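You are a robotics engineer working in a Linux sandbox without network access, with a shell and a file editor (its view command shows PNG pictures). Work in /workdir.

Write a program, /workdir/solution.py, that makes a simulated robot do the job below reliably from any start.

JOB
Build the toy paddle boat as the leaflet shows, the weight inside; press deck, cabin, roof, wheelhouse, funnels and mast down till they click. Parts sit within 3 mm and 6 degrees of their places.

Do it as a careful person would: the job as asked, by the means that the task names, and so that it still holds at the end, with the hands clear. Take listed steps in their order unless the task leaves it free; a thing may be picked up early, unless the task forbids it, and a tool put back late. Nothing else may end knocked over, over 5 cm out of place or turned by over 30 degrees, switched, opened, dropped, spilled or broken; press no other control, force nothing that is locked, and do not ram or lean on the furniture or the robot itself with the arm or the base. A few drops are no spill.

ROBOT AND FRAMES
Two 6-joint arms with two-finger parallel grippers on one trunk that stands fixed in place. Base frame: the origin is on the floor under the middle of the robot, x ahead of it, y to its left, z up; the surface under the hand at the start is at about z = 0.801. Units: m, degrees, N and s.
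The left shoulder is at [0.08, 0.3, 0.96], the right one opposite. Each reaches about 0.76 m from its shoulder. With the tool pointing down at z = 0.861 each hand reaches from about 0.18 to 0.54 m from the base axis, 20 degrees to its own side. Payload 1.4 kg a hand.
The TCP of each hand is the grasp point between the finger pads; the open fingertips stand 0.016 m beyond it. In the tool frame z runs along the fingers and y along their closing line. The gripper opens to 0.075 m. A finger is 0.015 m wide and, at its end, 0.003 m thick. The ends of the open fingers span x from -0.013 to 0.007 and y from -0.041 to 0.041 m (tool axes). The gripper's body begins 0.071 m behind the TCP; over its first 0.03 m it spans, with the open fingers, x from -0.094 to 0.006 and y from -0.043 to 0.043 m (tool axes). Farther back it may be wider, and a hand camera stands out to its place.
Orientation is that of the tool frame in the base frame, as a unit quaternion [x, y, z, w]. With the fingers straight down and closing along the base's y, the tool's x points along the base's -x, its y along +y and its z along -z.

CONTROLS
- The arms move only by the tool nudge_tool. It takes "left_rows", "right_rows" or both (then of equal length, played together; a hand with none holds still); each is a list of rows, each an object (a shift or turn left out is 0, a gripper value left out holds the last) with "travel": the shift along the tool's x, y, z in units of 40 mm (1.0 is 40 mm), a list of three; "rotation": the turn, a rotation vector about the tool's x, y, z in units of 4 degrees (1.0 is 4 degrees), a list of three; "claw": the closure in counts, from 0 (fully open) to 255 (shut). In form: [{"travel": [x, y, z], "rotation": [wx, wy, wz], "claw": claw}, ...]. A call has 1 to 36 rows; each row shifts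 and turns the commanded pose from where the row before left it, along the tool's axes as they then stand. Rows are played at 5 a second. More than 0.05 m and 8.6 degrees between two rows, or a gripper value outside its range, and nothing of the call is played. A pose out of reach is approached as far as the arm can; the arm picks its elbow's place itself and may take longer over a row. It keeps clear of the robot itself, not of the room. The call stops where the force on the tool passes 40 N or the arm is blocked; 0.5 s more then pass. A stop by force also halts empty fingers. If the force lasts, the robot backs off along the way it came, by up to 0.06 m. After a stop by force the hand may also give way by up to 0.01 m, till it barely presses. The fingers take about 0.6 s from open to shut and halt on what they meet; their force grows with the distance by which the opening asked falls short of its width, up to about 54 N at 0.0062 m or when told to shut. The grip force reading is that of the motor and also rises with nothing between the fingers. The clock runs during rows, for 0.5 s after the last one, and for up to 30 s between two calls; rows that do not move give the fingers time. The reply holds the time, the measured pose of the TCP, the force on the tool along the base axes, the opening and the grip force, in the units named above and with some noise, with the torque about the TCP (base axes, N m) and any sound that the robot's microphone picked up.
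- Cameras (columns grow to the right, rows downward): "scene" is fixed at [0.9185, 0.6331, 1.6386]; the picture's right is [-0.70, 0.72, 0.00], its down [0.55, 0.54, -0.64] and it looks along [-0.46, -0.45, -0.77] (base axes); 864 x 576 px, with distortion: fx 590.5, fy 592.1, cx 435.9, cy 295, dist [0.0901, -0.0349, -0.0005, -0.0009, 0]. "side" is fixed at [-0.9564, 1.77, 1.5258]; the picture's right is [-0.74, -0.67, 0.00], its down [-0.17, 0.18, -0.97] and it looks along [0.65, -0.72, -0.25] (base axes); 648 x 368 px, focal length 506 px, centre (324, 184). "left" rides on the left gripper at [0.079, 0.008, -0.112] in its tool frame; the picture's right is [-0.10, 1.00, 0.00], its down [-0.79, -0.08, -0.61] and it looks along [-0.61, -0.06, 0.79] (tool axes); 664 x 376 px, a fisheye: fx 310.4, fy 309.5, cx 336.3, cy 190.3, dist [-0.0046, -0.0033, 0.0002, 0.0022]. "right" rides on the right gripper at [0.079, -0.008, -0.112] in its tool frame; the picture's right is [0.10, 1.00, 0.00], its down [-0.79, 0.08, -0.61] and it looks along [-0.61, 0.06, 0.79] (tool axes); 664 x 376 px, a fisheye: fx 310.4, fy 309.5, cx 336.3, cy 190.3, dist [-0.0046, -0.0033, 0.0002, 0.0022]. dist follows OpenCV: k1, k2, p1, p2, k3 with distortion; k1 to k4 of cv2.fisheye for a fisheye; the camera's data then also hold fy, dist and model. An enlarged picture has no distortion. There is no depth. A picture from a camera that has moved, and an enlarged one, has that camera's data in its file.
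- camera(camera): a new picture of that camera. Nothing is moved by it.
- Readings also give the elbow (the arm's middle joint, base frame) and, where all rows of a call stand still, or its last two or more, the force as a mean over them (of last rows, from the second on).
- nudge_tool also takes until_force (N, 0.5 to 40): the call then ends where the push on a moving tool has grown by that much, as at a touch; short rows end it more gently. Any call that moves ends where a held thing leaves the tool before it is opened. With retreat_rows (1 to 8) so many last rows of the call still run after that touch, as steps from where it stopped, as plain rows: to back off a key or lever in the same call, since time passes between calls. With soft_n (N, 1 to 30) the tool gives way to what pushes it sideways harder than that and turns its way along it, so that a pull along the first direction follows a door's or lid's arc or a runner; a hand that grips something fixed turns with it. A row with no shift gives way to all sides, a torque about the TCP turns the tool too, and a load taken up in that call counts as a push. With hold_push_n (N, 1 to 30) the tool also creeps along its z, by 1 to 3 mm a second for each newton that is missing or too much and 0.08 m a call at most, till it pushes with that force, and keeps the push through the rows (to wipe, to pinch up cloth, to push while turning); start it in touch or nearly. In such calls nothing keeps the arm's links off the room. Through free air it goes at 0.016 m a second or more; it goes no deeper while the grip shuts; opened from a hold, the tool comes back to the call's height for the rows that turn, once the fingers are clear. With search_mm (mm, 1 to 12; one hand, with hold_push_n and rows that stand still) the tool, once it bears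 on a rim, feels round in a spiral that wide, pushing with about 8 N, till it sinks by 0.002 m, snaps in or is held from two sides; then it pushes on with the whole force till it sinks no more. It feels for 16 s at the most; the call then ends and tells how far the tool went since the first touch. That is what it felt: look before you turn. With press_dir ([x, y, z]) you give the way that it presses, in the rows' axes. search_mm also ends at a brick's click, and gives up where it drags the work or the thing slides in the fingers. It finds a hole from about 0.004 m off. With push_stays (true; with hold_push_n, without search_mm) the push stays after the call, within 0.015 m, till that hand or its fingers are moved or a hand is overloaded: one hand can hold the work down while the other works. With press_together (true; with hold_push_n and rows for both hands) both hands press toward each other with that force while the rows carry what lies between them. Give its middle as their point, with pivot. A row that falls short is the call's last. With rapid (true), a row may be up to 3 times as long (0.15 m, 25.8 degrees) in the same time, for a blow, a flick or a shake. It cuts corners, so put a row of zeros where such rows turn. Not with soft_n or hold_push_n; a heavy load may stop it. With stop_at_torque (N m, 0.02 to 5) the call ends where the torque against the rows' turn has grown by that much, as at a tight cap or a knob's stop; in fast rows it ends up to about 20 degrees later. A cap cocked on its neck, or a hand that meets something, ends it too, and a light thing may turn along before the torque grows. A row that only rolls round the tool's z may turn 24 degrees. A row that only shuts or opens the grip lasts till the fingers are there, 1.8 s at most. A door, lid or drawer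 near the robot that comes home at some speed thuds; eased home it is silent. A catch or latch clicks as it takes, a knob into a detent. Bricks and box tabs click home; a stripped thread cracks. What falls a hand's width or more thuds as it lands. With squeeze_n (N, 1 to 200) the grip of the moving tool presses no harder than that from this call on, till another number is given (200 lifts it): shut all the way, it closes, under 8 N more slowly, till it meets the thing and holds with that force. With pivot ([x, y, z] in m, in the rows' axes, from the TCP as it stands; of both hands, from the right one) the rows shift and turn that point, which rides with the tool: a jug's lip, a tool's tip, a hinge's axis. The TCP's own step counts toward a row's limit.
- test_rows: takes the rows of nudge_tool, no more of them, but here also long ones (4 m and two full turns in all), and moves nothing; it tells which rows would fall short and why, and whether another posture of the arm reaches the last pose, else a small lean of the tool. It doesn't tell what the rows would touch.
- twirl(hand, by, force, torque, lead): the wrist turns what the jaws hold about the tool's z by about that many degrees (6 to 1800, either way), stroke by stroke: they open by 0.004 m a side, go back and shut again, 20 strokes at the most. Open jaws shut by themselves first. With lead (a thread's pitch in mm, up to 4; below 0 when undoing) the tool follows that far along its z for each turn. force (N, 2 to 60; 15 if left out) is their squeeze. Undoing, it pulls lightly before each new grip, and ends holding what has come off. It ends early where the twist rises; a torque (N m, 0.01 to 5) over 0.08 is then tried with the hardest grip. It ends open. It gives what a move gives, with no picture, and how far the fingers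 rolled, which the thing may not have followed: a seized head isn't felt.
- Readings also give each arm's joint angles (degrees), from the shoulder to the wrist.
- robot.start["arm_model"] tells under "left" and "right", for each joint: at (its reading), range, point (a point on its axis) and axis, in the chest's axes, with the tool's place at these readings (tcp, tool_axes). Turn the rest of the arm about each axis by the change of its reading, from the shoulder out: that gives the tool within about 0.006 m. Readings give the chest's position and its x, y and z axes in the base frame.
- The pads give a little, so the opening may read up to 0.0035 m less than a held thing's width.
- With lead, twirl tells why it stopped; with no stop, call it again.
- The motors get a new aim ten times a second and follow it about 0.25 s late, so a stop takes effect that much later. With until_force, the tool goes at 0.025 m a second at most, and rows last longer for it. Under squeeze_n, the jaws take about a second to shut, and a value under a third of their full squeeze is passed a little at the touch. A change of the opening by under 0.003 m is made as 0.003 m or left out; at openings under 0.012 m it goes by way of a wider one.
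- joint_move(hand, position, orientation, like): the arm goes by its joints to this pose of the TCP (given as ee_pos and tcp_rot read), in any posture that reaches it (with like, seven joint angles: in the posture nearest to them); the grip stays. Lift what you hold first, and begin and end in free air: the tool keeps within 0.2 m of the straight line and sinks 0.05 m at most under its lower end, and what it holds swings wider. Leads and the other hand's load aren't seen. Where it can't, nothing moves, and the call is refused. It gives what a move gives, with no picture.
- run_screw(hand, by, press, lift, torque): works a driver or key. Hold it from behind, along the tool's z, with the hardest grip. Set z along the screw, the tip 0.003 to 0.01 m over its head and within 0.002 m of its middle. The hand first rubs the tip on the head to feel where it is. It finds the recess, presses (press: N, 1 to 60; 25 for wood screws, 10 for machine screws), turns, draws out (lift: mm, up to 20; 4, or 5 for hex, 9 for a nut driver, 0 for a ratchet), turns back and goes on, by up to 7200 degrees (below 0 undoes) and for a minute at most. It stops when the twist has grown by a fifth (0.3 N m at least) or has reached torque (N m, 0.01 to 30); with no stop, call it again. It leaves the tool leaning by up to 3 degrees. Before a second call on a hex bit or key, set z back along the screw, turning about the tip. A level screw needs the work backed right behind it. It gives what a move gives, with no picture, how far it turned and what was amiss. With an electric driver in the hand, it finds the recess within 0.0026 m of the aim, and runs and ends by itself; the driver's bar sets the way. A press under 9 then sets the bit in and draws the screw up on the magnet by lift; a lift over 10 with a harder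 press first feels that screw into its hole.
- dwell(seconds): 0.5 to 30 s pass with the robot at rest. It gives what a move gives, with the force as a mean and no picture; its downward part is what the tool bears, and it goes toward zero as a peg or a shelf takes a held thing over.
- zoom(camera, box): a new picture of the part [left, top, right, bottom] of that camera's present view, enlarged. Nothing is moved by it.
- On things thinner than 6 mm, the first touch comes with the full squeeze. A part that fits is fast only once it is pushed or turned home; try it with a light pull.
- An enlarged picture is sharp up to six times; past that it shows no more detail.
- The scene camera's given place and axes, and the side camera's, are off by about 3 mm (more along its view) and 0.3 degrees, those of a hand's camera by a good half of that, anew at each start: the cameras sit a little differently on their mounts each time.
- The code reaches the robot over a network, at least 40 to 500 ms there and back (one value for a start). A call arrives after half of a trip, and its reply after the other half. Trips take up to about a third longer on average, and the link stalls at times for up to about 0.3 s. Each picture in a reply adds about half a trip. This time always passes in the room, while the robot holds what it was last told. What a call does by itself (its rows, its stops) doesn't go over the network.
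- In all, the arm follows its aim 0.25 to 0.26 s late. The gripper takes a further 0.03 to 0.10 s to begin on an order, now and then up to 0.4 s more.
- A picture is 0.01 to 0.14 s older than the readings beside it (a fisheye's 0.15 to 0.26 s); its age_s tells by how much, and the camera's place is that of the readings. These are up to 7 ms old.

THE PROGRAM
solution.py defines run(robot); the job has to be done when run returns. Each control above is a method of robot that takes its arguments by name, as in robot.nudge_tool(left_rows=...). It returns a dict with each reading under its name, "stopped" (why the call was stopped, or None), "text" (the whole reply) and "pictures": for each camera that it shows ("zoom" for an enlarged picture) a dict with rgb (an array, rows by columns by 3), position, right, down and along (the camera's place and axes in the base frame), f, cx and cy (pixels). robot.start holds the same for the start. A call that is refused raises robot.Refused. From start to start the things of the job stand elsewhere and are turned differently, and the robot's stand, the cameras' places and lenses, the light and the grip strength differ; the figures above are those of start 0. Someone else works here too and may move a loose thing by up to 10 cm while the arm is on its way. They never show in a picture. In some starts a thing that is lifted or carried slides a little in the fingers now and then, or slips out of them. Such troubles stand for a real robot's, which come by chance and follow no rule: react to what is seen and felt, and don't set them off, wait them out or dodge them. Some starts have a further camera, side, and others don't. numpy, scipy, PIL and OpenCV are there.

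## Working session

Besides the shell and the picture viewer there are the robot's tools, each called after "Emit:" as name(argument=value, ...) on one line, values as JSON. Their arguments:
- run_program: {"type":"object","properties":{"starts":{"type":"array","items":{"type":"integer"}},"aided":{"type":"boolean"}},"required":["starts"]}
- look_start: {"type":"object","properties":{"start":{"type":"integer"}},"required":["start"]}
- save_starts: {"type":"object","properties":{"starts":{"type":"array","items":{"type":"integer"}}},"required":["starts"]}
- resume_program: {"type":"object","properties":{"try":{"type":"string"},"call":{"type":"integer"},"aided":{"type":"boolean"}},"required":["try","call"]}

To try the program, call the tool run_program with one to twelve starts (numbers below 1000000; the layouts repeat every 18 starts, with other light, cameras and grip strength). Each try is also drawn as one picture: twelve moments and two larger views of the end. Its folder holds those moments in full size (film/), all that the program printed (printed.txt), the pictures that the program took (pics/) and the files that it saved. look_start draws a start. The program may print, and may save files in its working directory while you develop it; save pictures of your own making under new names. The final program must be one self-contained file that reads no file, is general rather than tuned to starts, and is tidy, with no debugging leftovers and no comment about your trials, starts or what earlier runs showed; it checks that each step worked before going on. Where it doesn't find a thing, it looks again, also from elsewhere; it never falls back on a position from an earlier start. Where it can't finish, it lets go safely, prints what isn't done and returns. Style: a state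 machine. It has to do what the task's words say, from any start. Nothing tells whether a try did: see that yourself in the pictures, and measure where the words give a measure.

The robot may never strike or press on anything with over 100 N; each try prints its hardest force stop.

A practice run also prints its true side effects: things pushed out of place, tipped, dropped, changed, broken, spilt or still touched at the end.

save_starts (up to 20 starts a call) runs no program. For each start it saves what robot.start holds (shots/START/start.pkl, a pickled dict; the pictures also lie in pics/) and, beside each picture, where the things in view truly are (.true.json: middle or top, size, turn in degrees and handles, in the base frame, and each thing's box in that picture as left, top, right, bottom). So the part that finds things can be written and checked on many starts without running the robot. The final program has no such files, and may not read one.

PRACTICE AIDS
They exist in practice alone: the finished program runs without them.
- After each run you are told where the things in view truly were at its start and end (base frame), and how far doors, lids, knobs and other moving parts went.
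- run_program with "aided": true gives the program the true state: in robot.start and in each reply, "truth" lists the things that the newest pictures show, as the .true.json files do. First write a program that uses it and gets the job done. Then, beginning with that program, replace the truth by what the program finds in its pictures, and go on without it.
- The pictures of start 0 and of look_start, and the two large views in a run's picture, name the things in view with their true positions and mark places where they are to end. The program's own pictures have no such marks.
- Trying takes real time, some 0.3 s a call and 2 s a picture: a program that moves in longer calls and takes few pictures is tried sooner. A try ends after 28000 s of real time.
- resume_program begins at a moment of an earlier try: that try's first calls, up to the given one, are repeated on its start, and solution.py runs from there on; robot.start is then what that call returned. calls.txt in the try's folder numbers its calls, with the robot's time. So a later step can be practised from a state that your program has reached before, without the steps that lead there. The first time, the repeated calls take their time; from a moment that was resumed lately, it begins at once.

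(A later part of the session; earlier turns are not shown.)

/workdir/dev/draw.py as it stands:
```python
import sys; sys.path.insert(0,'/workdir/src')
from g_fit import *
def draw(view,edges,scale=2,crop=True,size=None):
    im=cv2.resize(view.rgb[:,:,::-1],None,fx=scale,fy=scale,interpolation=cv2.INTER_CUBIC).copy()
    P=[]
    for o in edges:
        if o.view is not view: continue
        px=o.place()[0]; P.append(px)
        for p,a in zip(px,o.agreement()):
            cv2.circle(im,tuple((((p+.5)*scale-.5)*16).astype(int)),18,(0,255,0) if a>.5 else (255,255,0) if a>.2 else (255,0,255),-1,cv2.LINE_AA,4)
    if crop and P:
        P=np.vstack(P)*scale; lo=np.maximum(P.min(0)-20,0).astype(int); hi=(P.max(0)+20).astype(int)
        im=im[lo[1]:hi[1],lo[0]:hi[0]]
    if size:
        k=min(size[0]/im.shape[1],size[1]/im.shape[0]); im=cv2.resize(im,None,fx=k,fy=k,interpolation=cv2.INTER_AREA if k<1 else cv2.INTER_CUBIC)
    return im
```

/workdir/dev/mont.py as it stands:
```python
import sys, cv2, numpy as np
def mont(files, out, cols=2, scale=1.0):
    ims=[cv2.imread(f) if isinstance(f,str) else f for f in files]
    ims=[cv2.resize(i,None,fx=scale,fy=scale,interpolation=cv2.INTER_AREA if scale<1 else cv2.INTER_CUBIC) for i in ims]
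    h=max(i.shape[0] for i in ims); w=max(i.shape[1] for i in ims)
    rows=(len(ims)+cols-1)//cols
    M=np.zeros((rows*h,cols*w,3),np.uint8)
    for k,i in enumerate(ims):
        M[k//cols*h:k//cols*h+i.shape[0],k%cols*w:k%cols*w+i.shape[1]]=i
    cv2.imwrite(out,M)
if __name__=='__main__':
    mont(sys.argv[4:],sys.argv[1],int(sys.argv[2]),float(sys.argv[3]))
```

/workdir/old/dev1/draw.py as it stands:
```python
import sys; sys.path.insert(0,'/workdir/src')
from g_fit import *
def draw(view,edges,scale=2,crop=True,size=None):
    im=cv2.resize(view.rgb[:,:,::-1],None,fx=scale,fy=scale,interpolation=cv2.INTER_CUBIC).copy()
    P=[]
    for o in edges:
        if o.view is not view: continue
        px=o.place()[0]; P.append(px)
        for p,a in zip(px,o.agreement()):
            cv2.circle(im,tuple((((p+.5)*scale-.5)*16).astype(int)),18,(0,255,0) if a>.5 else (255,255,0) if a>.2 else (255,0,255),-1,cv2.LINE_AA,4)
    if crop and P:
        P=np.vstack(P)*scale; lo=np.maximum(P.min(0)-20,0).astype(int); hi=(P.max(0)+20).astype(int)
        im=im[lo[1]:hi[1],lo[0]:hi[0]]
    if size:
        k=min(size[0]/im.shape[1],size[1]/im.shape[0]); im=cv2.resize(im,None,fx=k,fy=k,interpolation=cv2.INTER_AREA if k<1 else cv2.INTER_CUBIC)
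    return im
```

View /workdir/v/b.png

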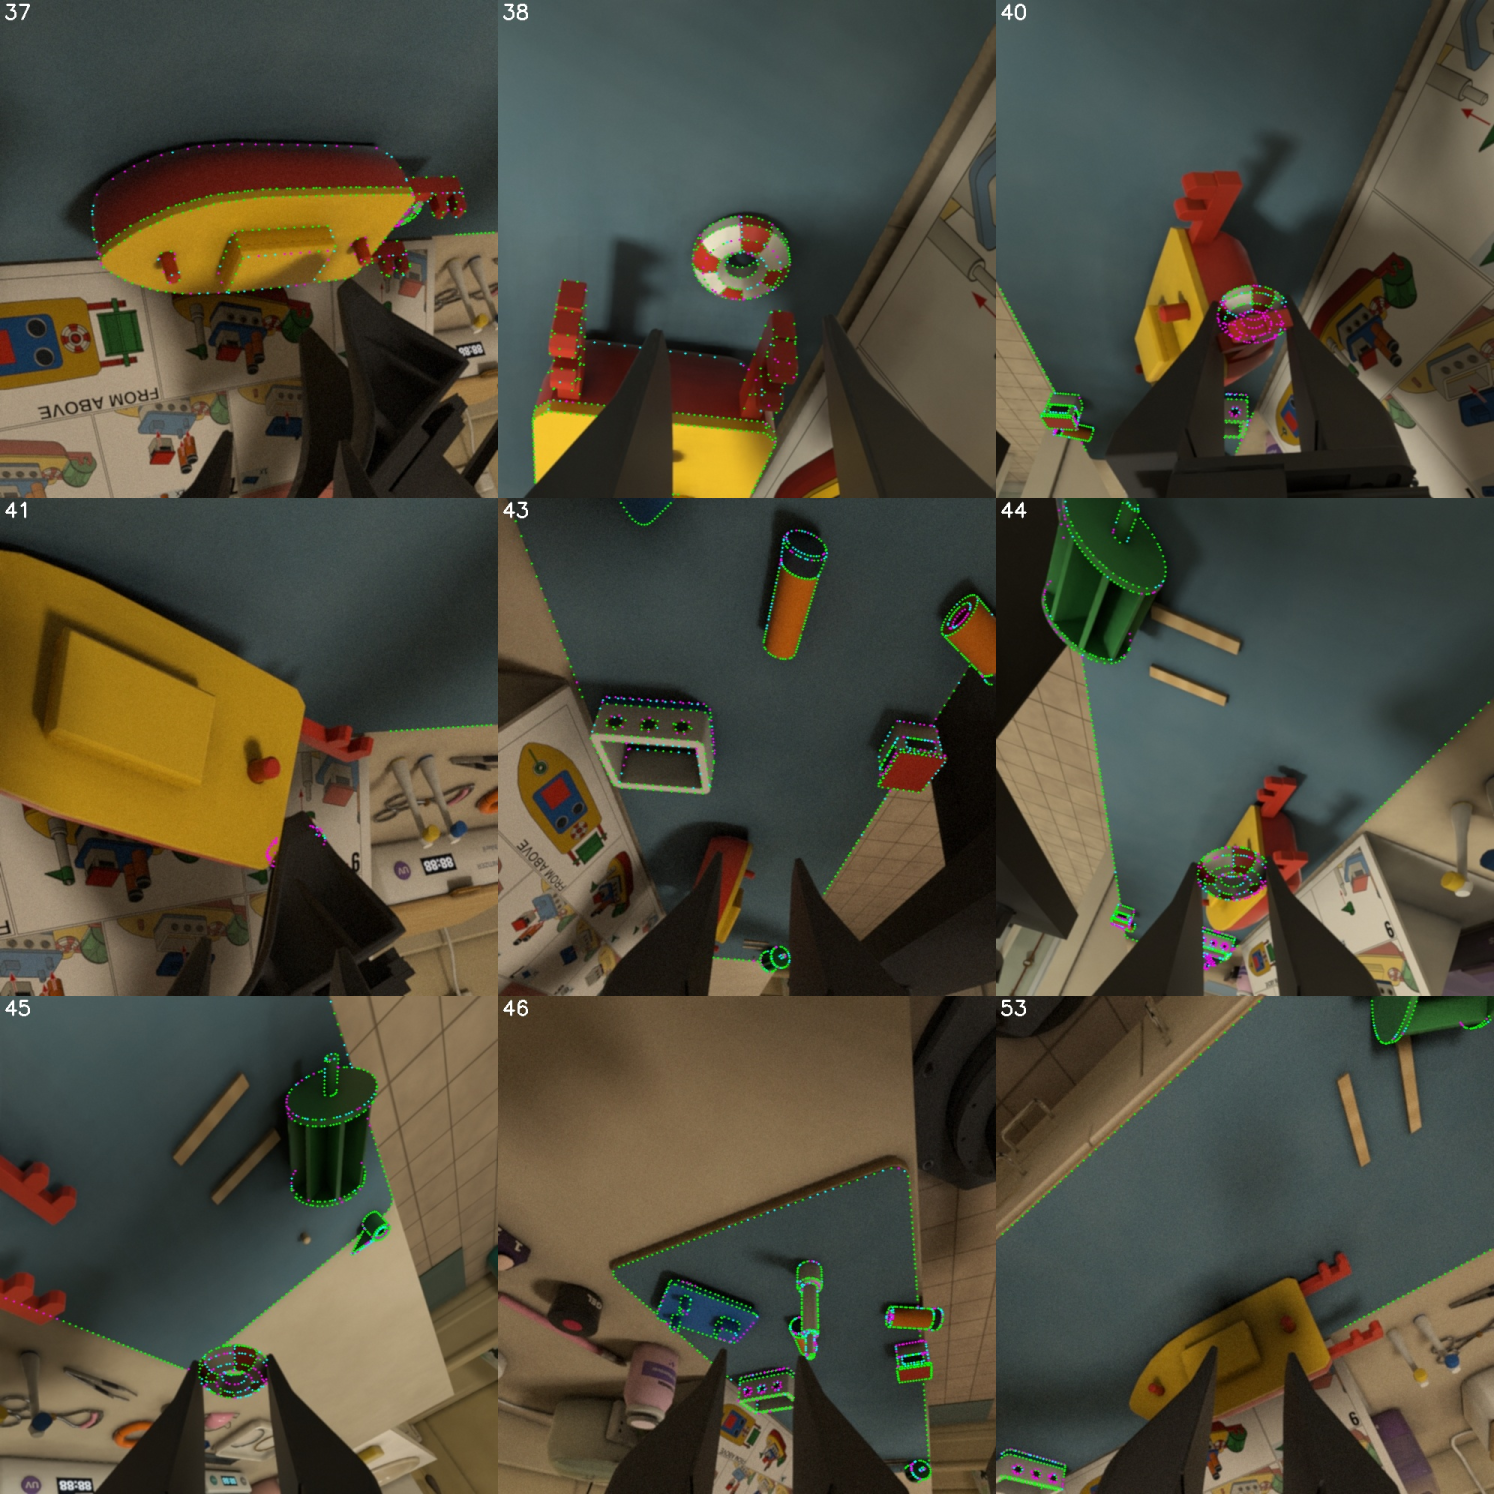

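View /workdir/v/a.png

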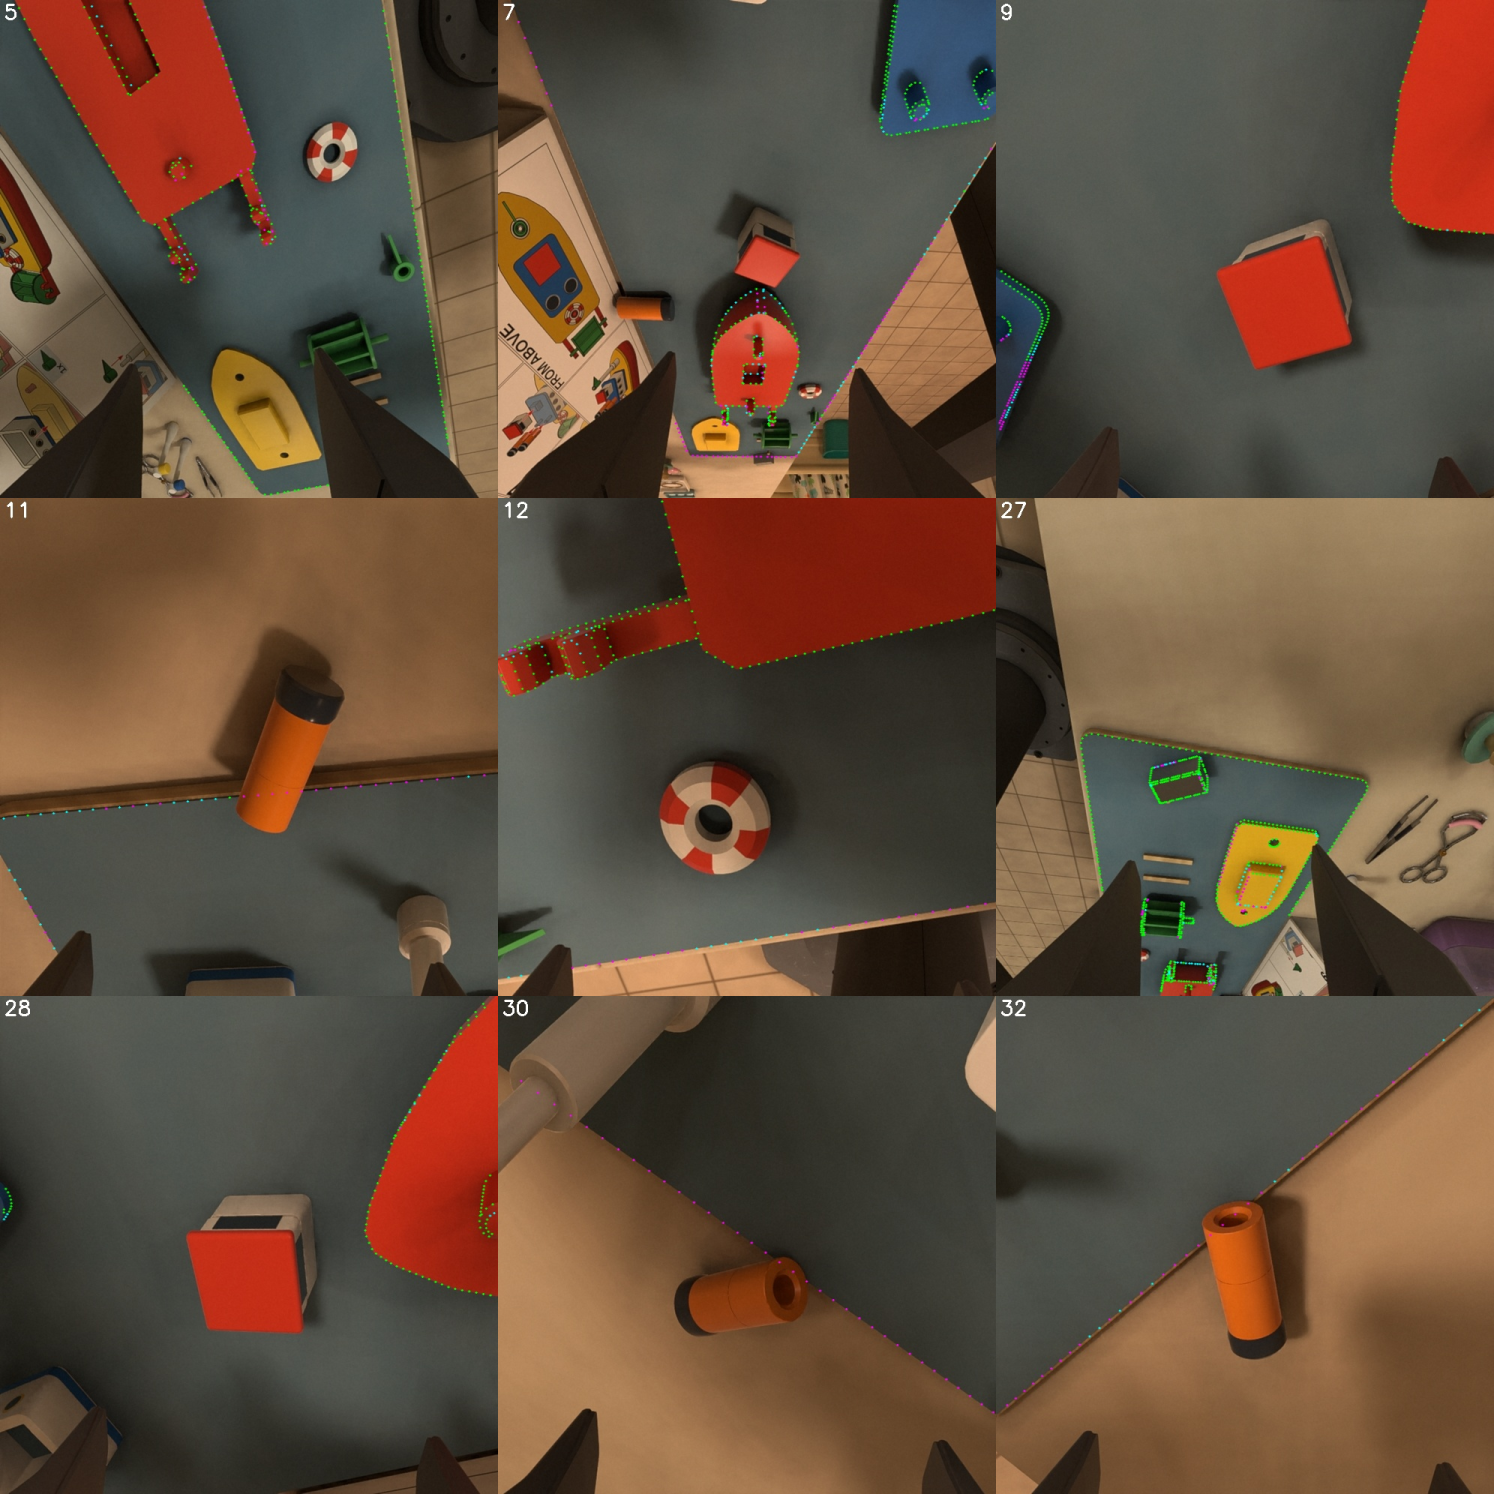

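```bash
cd /workdir/dev && cat rec.py; ls ../runs | wc -l; du -sh ../runs; ls ../runs/027_start83/pics | head -12; ls ../shots 2>/dev/null | wc -l; df -h /workdir | tail -1; cat both
```

```text
"""recorded runs: looks.pkl + pics"""
import os; os.environ['OPENBLAS_NUM_THREADS']='1'
import sys,glob,json,pickle,time; sys.path.insert(0,'/workdir/src')
from n_machine import *
from draw import draw
from mont import mont
np.set_printoptions(precision=2,suppress=True,linewidth=170)
def mmdeg(d): return np.r_[d[:3] / MM, d[3:] / DEG]
def nm(b): return b.kind.name.split()[-1][:7] if isinstance(b, Part) else 'board' if b.shape.radius > .3 else 'finger'
def picture(f):
    p=json.load(open(f[:-4]+'.json')); p['rgb']=cv2.imread(f)[:,:,::-1].copy(); return p
class Rec:
    def __init__(s,run,start=None):
        s.d=run if start is None else glob.glob('/workdir/runs/%03d_start%d'%(run,start))[0]; s.looks=[]
        with open(s.d+'/looks.pkl','rb') as f:
            while True:
                try: s.looks.append(pickle.load(f))
                except Exception: break
        F=sorted(glob.glob(s.d+'/pics/*_zoom.png'),key=lambda f:int(f.split('/')[-1].split('_')[0]))
        for l in s.looks:
            for k,v in enumerate(l['views']): v['n']=l['n']-len(l['views'])+k+1; v['file']=F[v['n']-1] if v['n']<=len(F) else None
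    def pic(s,v): return picture(v['file'])
    def start(s):
        if os.path.exists(s.d+'/start.pkl'): r=pickle.load(open(s.d+'/start.pkl','rb'))
        else: r=pickle.load(open('/workdir/shots/%s/start.pkl'%s.d.split('start')[-1],'rb'))
        r['pictures']={h:picture(s.d+'/pics/000_%s.png'%h) for h in SIDE}
        return r
    def views(s,w,look):
        for a,r in zip(w.arms,look['arms']):
            T=forward(a.name,r['q'])[0]
            a.read({a.name+'_tcp_rot':Rotation.from_matrix(T[:3,:3]).as_quat(),a.name+'_ee_pos':T[:3,3],a.name+'_width':r['width'],a.name+'_force':[0,0,0]})
        return [w.view(w.arms[v['arm']=='right'],s.pic(v)) for v in look['views']]
def agr(edges): return ' '.join('%s %.2f'%(nm(b),agreement([o for o in edges if o.body is b])) for b in dict.fromkeys(o.body for o in edges))
139
9.9G	../runs
000_left.json
000_left.png
000_right.json
000_right.png
000_scene.json
000_scene.png
000_side.json
000_side.png
003_zoom.json
003_zoom.png
007_zoom.json
007_zoom.png
18
/dev/vda        252G   12G   70G  15% /
#!/bin/bash
s=$1; shift; cd /workdir/dev; (timeout 550 python $s 0 "$@" > /tmp/o0 2>&1 &  timeout 550 python $s 1 "$@" > /tmp/o1 2>&1; wait); cat /tmp/o0 /tmp/o1
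```

```bash
cd /workdir; ls; cat src/e_colour.py; cat src/f_view.py
```

```text
data
dev
old
pics
runs
shots
solution.py
src
src_026
start0
v
from d_shapes import *  # build: drop


# ----------------------------------------------------------------------------
# Colours. A tint is the logarithm of red and of blue over green, with the picture balanced on the mat
# ----------------------------------------------------------------------------

MAT_COLOUR = np.array([76, 92, 92], np.float32)
TINT_LOW, TINT_STEP, TINT_BINS = np.array([(-1.6, -2.8, 2.0), (0.025, 0.03, 0.25), (160, 128, 16)], np.float32)

# Paint, palest tint, deepest tint, how far a tint may lie off the line between them, range of brightness
SHADES = [(RED, (0.5, -0.08), (2.2, -0.9), 0.15, (15, 400)),
          (ORANGE, (0.52, -0.7), (0.8, -2.6), 0.09, (25, 400)),
          (YELLOW, (0.16, -0.7), (0.36, -2.8), 0.1, (30, 400)),
          (GREEN, (-0.25, -0.33), (-1.4, -1.5), 0.12, (10, 400)),
          (BLUE, (-0.3, 0.25), (-1.4, 0.75), 0.09, (20, 400)),
          (WHITE, (0.0, -0.06), (0.09, -0.2), 0.04, (60, 400)),
          (NAVY, (-0.1, 0.1), (0.08, -0.1), 0.08, (0, 55)),
          (STEEL, (0.09, -0.15), (0.15, -0.26), 0.04, (42, 95)),
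          (STEEL, (0.01, 0.0), (0.1, -0.17), 0.04, (85, 400)),
          (MAT, (-0.21, 0.05), (-0.14, -0.06), 0.045, (30, 180)),
          (BLACK, (0.0, -0.05), (0.16, -0.25), 0.06, (0, 75)),
          (BEIGE, (0.13, -0.25), (0.2, -0.35), 0.045, (130, 400)),
          (BEIGE, (0.2, -0.35), (0.3, -0.5), 0.045, (60, 400)),
          (MIRROR, (-0.18, 0.05), (0.25, -0.42), 0.05, (20, 75))]


def tints(colours):
    logs = np.log(colours + np.float32(8))
    red, green, blue = logs[..., 0], logs[..., 1], logs[..., 2]
    return red - green, blue - green, np.maximum(np.maximum(red, green), blue)


def colour_codes(colours):
    """Each colour's column in LIKENESS."""
    code = 0
    for value, low, step, count in zip(tints(colours), TINT_LOW, TINT_STEP, TINT_BINS):
        code = code * int(count) + np.clip((value - low) / step, 0, count - 1).astype(np.int32)
    return code


def likeness_table():
    """For each paint and colour code, from 0 to 1, how well they agree."""
    red, blue, bright = [low + step * np.arange(0.5, count) for low, step, count in zip(TINT_LOW, TINT_STEP, TINT_BINS)]
    tint = np.stack(np.meshgrid(red, blue, indexing="ij"), -1)
    table = np.zeros((OTHER + 1, *TINT_BINS.astype(int)), np.float32)
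    for paint, pale, deep, width, limits in SHADES:
        line, (darkest, brightest) = np.subtract(deep, pale), np.log(np.add(limits, 8))
        along = np.clip((tint - pale) @ line / (line @ line), 0, 1)
        variance = width**2 + 2 / np.exp(2 * bright)
        off = ((tint - pale - along[..., None] * line) ** 2).sum(-1, keepdims=True) / variance
        beyond = (bright - np.clip(bright, darkest, brightest)) / 0.3
        table[paint] = np.maximum(table[paint], (1 + (off + beyond**2) / 4) ** -2)
    table /= np.maximum(table[:MIRROR].max(0), 0.25)
    table[MIRROR], table[OTHER] = np.minimum(table[[MIRROR, STEEL, RED]].max(0), 1), 1 - table[:WHITE].max(0)
    return table.reshape(len(table), -1)


LIKENESS = likeness_table()
COUNTER, BOARD, PAPER = range(3)
GROUND_PAINTS = [MAT, BEIGE], [MAT], [MAT, BEIGE, WHITE, STEEL]
GROUND_LIKENESS = np.maximum([LIKENESS[paints].max(0) for paints in GROUND_PAINTS], 0.3)


def balance(rgb):
    """The gains that give the mat in this picture its usual colour."""
    colours = rgb[::6, ::6].reshape(-1, 3)
    red, blue, bright = tints(colours)
    mat = colours[(red < -0.08) & (red > -0.33) & (abs(blue) < 0.16) & (bright > 3.6)]
    if len(mat) < 150:
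        return np.ones(3, np.float32)
    gain = MAT_COLOUR / np.median(mat, 0).astype(np.float32)
    return gain * np.clip(gain[1], 0.7, 1.4) / gain[1]
from e_colour import *  # build: drop


# ----------------------------------------------------------------------------
# Frames, what is believed about them, and camera views
# ----------------------------------------------------------------------------

class Frame:
    """A pose in a parent frame (or in the world), and the shape that rides on it."""

    def __init__(self, local, parent=None, shape=None):
        self.local, self.parent, self.shape = local, parent, shape

    @property
    def pose(self):
        return self.local if self.parent is None else self.parent.pose @ self.local

    @property
    def centre(self):
        return apply(self.pose, self.shape.centre)

    def lineage(self):
        return [self] + (self.parent.lineage() if self.parent else [])

    def move(self, step):
        self.local = nudged(self.local, step)

    def put(self, where, parent):
        self.local, self.parent = where if parent is None else inverse(parent.pose) @ where, parent


class Errors:
    """Six numbers by which an arm stands off its readings. A belief treats them as a frame."""

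    def __init__(self):
        self.local = np.zeros(6)

    def move(self, step):
        self.local = self.local + step


class Belief:
    """The joint covariance of the steps (in its parent's axes) by which each of some frames may be off."""

    def __init__(self):
        self.slots, self.covariance = {}, np.zeros((0, 0))

    def reset(self, frame, sigma, sources=None):
        """Give the frame an error of its own, on top of the errors of the sources times their gains."""
        if frame not in self.slots:
            self.slots[frame] = len(self.covariance) + np.arange(6)
            self.covariance = np.pad(self.covariance, (0, 6))
        change = np.eye(len(self.covariance))
        change[self.slots[frame]] = 0
        for source, gain in (sources or {}).items():
            change[np.ix_(self.slots[frame], self.slots[source])] = gain
        self.covariance = change @ self.covariance @ change.T
        self.loosen(frame, sigma)

    def loosen(self, frame, sigma, gain=np.eye(6)):
        self.covariance[np.ix_(self.slots[frame], self.slots[frame])] += gain * sigma**2 @ gain.T

    def save(self):
        return [frame.local for frame in self.slots], self.covariance.copy()

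    def restore(self, saved):
        for frame, local in zip(self.slots, saved[0]):
            frame.local = local
        self.covariance = saved[1].copy()


def camera_pose(picture):
    axes = np.array([picture["right"], picture["down"], picture["along"]], float).T
    return pose(Rotation.from_matrix(axes).as_matrix(), picture["position"])


class View:
    """An undistorted picture, the frame of its camera and the pieces of the robot as they then stood."""

    def __init__(self, picture, frame, blockers):
        self.rgb = np.ascontiguousarray(picture["rgb"])
        self.size, self.gain = np.array(self.rgb.shape[1::-1]), balance(self.rgb)
        self.focal, self.middle = picture["f"], np.array([picture["cx"], picture["cy"]]) - 0.5
        self.frame, self.blockers = frame, blockers
        self.call, self.arm_name = TR["calls"], TR.get("arm")  # dev
        self.codes = colour_codes(cv2.GaussianBlur(self.rgb, (3, 3), 0.7) * self.gain)
        self.open = self.ground = None

    @property
    def eye(self):
        return self.frame.pose[:3, 3]

    def freeze(self, anchor):
        """Tie the view to the anchor instead of the arms, so that it stays right when they move on."""
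        self.frame, *self.blockers = [Frame(inverse(anchor.pose) @ frame.pose, anchor, frame.shape)
                                      for frame in (self.frame, *self.blockers)]
        return self

    def project(self, points):
        """Pixels and depths of points in the world."""
        local = apply(inverse(self.frame.pose), points)
        depth = np.maximum(local[..., 2], 5 * MM)
        return local[..., :2] * (self.focal / depth)[..., None] + self.middle, depth

    def rays(self, pixels):
        """Directions in the world, each of depth one."""
        flat = (np.asarray(pixels) - self.middle) / self.focal
        return np.concatenate([flat, np.ones_like(flat[..., :1])], -1) @ self.frame.pose[:3, :3].T

    def holds(self, pixels, margin=0):
        return ((pixels >= margin) & (pixels <= self.size - 1 - margin)).all(-1)

    def cast(self, pixels, bodies):
        """Depth and paint of what should show at each pixel."""
        return cast(self.eye, self.rays(pixels), list(bodies) + self.blockers)

    def silhouette(self, bodies):
        filled = np.zeros(self.codes.shape, np.uint8)
        for body in bodies:
            for piece in body.shape.pieces:
                pixels, depth = self.project(apply(body.pose, piece))
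                if depth.max() > 0.03:
                    cv2.fillConvexPoly(filled, cv2.convexHull(pixels.round().astype(np.int32)), 1)
        return filled

    def mask(self, board, bodies, floors=()):
        """Note which pixels show neither these bodies nor the robot, and how much each looks like bare ground.

        The floors are parts, from the lowest up, that count as ground too.
        """
        self.open = np.pad(1 - cv2.dilate(self.silhouette([*bodies, *self.blockers]), None)[1:-1, 1:-1], 1)
        on_board = cv2.erode(self.silhouette([board]), None, iterations=4)
        on_paper = cv2.dilate(self.silhouette([Frame(board.pose, shape=LEAFLET_SHAPE)]), None, iterations=6)
        self.ground = GROUND_LIKENESS[np.where(on_board, BOARD, np.where(on_paper, PAPER, COUNTER)), self.codes]
        for floor in floors:
            within = self.silhouette([floor]) > 0
            self.ground[within] = np.maximum(LIKENESS[floor.kind.paints].max(0)[self.codes[within]], 0.3)

    def sample(self, points):
        """Colour code, likeness to bare ground, openness (0 or 1) and depth where points in the world show."""
        pixels, depth = self.project(points)
        pixels = np.clip(pixels + 0.5, 0, self.size - 1).astype(np.int32)
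        index = pixels[..., 1] * self.size[0] + pixels[..., 0]
        return self.codes.take(index), self.ground.take(index), self.open.take(index), depth


def cast(origin, rays, bodies):
    """For each ray: how many of its lengths away it meets the first of the bodies, and the paint there."""
    depth, paint = np.full(len(rays), np.inf), np.full(len(rays), OTHER)
    for body in bodies:
        back = inverse(body.pose)
        reach, face = body.shape.cast(apply(back, origin), rays @ back[:3, :3].T)
        nearer = reach < depth
        depth[nearer], paint[nearer] = reach[nearer], body.shape.paints[face[nearer]]
    return depth, paint
```

```bash
cd /workdir; cat src/k_world.py; cat dev/rec.py
```

```text
from j_arm import *  # build: drop


# ----------------------------------------------------------------------------
# What the robot knows of its work place
# ----------------------------------------------------------------------------

# How well a picture has to bear out a part, from 0 to 1
SURE, DOUBTFUL, LIKELY, ABSENT, HINT = 0.55, 0.42, 0.33, 0.25, 0.2
# How far a part may move between two pictures: on the board, and on its seat or in a hand
CREEP, RATTLE = spread([0.6, 0.6, 0.1], [0.1, 0.1, 0.6]), spread(0.12, 0.2)
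EASIEST_FIRST = [HULL, DECK, ROOF, WHEEL, CABIN, WHEELHOUSE, FUNNEL, RING, MAST, FLAG, WEIGHT]


class World:
    """The arms, the board and the parts as they are believed to stand, and an album of the latest views."""

    def __init__(self, start):
        self.belief = Belief()
        self.arms = [Arm(name, self.belief, start) for name in SIDE]
        self.board = Frame(np.eye(4), shape=board_shape())
        self.fixtures = [Frame(np.eye(4), self.board, shape) for shape in fixture_shapes()]
        self.backdrop = Frame(np.eye(4), self.board, backdrop_shape())
        self.hull = Part(HULL)
        self.parts = [self.hull]
        for kind, support, seat in LEAFLET:
            self.parts.append(Part(kind, next(part for part in self.parts if part.kind is support), seat))
        self.album = []

    @property
    def has_board(self):
        return self.board in self.belief.slots

    def knows(self, part):
        return not isinstance(part.lineage()[-1], Part)

    @property
    def known(self):
        return [part for part in self.parts if self.knows(part)]

    @property
    def loose(self):
        """The known parts that are not yet built in; the hull is always among them."""
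        return [part for part in self.known if not part.done]

    @property
    def missing(self):
        return [part for kind in EASIEST_FIRST for part in self.parts if part.kind is kind and part.parent is None]

    @property
    def holder(self):
        return next((arm for arm in self.arms if arm.held), None)

    def with_riders(self, part):
        return [body for body in self.parts if part in body.lineage()]

    def kind_of(self, part):
        """What the part is like with all that sits on it."""
        return joined_kind(self.with_riders(part)) if self.with_riders(part)[1:] else part.kind

    def other(self, arm):
        return self.arms[arm is self.arms[0]]

    def place(self, part, where, parent, sigma):
        part.put(where, parent)
        self.belief.reset(part, sigma)

    def view(self, arm, picture):
        arm.read_picture(picture)
        TR["arm"] = arm.name  # dev
        other = self.other(arm)
        return View(picture, arm.camera, [arm.hand, *arm.fingers, other.hand, *other.fingers, *other.links(other.q)])

    def gauge_camera(self, arm, view):
        """Find how the camera sits on its mount from where it shows its own fingers."""
        fit(self.belief, [view], arm.fingers, [])
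        trace_look(self, [view], []); trace("mount", mmdeg(difference(arm.camera.local, arm.mount)))  # dev

    def locate_board(self, views):
        where = find_board(views, self.board)
        if where is not None:
            self.board.local = where
            self.belief.reset(self.board, spread([15, 25, 10], [0.01, 0.01, 3]))
            self.update(views)
        return self.has_board

    def unsettle(self, part):
        self.belief.loosen(part, spread([5, 5, 1.5], [3, 3, 10]) if part.parent is self.board else spread(4, 9))

    def forget(self, part):
        if all(arm.held is not part for arm in self.arms):
            part.put(part.pose, None)

    def fit(self, views):
        bodies = [self.board, *self.known]
        return fit(self.belief, views, bodies, bodies)

    def arms_amiss(self, edges, least):
        """The arms whose camera shows several things where they shouldn't be, and fewer where they should."""
        amiss = []
        for arm in self.arms:
            seen = [edge for edge in edges if edge.view.frame is arm.camera and arm.hand not in edge.body.lineage()]
            things = [edges_of(part, seen) for part in self.loose]
            things.append([edge for edge in seen if edge.body is self.board])
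            wrong = [agreement(thing) < least for thing in things if sum(edge.border.sum() for edge in thing) > 15]
            if sum(wrong) > max(1, len(wrong) / 2):
                amiss.append(arm)
        return amiss

    def parts_amiss(self, edges, least):
        """The parts that don't show as they should. The less there is to see of one, the worse that has to be."""
        seen = {part: min(showing(edges_of(part, edges)) / 50, 1) for part in self.loose}
        return [part for part, share in seen.items()
                if share > 0.5 and agreement(edges_of(part, edges)) < least * share]

    def update(self, views):
        """Bring arms, board and known parts into line with new views; returns the outlines.

        Where nothing shows as it should, the arm gets more freedom. A part that doesn't show as it should gets
        more freedom, and if that doesn't help it is looked for anew.
        """
        for arm in self.arms:
            arm.predict()
        self.belief.loosen(self.board, spread([0.4, 0.4, 0.02], [0, 0, 0.05]))
        for part in self.known:
            if not part.clicked:
                self.belief.loosen(part, CREEP if part.parent is self.board else RATTLE)
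        before, edges = self.belief.save(), self.fit(views)
        for find, least, remedy in ((self.arms_amiss, DOUBTFUL, Arm.unsettle),
                                    (self.parts_amiss, DOUBTFUL, self.unsettle),
                                    (self.parts_amiss, ABSENT, self.forget)):
            if amiss := find(edges, least):
                trace("   amiss", [p.name if p in self.arms else (nm(p), round(agreement(edges_of(p, edges)), 2)) for p in amiss])  # dev
                self.belief.restore(before)
                for each in amiss:
                    remedy(each)
                before, edges = self.belief.save(), self.fit(views)
        trace_look(self, views, edges)  # dev
        self.album = self.album[-6:] + [view.freeze(self.board) for view in views]
        return edges

    def all_but(self, part):
        return [self.board, *self.fixtures, *[body for body in self.known if part not in body.lineage()]]

    def reconsider(self, part, views, others):
        """Try the part in these other poses and as its lookalike; keep one that suits the views clearly better."""
        others, bodies = [*others, *part.kind.lookalikes(part.pose)], self.all_but(part)
        if others:
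            for view in views:
                view.mask(self.board, [])
            kept, *tried = (examine(part.kind, views, where, bodies, spread(2.5, 4)) for where in (part.pose, *others))
            best = max(tried, key=lambda sighting: sighting.edges)
            trace("  apart", nm(part), "%.2f %.2f" % (kept.edges, best.edges), len(others))  # dev
            if best.edges > max(kept.edges + 0.03, DOUBTFUL):
                self.place(part, best.pose, part.parent, best.sigma)

    def spot(self, part, views, least):
        """Look for a loose part in the views, and take note of it if it shows well enough."""
        return self.note(part, find_loose(self.kind_of(part), views, self.board, self.all_but(part)), least)

    def spot_aboard(self, part, views, least):
        """Look for a part on the boat. It may cover so much of the hull that this was taken for gone."""
        if not self.knows(self.hull):
            self.place(self.hull, self.hull.pose, self.board, LYING)
        sightings = find_aboard(part, views, self.board, self.all_but(part), self.with_riders(self.hull))
        return self.note(part, sightings, least)

    def note(self, part, sightings, least):
        sighting = max(sightings, key=lambda sighting: sighting.quality, default=None)
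        trace("  spot", nm(part), sighting and ("%.2f" % sighting.quality, (inverse(self.board.pose) @ sighting.pose)[:3, 3] / MM, sighting.pose[2, :3]))  # dev
        if sighting is None or sighting.quality < least:
            return None
        self.place(part, part.kind.nearest(sighting.pose, part.pose), self.board, sighting.sigma)
        return sighting
"""recorded runs: looks.pkl + pics"""
import os; os.environ['OPENBLAS_NUM_THREADS']='1'
import sys,glob,json,pickle,time; sys.path.insert(0,'/workdir/src')
from n_machine import *
from draw import draw
from mont import mont
np.set_printoptions(precision=2,suppress=True,linewidth=170)
def mmdeg(d): return np.r_[d[:3] / MM, d[3:] / DEG]
def nm(b): return b.kind.name.split()[-1][:7] if isinstance(b, Part) else 'board' if b.shape.radius > .3 else 'finger'
def picture(f):
    p=json.load(open(f[:-4]+'.json')); p['rgb']=cv2.imread(f)[:,:,::-1].copy(); return p
class Rec:
    def __init__(s,run,start=None):
        s.d=run if start is None else glob.glob('/workdir/runs/%03d_start%d'%(run,start))[0]; s.looks=[]
        with open(s.d+'/looks.pkl','rb') as f:
            while True:
                try: s.looks.append(pickle.load(f))
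                except Exception: break
        F=sorted(glob.glob(s.d+'/pics/*_zoom.png'),key=lambda f:int(f.split('/')[-1].split('_')[0]))
        for l in s.looks:
            for k,v in enumerate(l['views']): v['n']=l['n']-len(l['views'])+k+1; v['file']=F[v['n']-1] if v['n']<=len(F) else None
    def pic(s,v): return picture(v['file'])
    def start(s):
        if os.path.exists(s.d+'/start.pkl'): r=pickle.load(open(s.d+'/start.pkl','rb'))
        else: r=pickle.load(open('/workdir/shots/%s/start.pkl'%s.d.split('start')[-1],'rb'))
        r['pictures']={h:picture(s.d+'/pics/000_%s.png'%h) for h in SIDE}
        return r
    def views(s,w,look):
        for a,r in zip(w.arms,look['arms']):
            T=forward(a.name,r['q'])[0]
            a.read({a.name+'_tcp_rot':Rotation.from_matrix(T[:3,:3]).as_quat(),a.name+'_ee_pos':T[:3,3],a.name+'_width':r['width'],a.name+'_force':[0,0,0]})
        return [w.view(w.arms[v['arm']=='right'],s.pic(v)) for v in look['views']]
def agr(edges): return ' '.join('%s %.2f'%(nm(b),agreement([o for o in edges if o.body is b])) for b in dict.fromkeys(o.body for o in edges))
```

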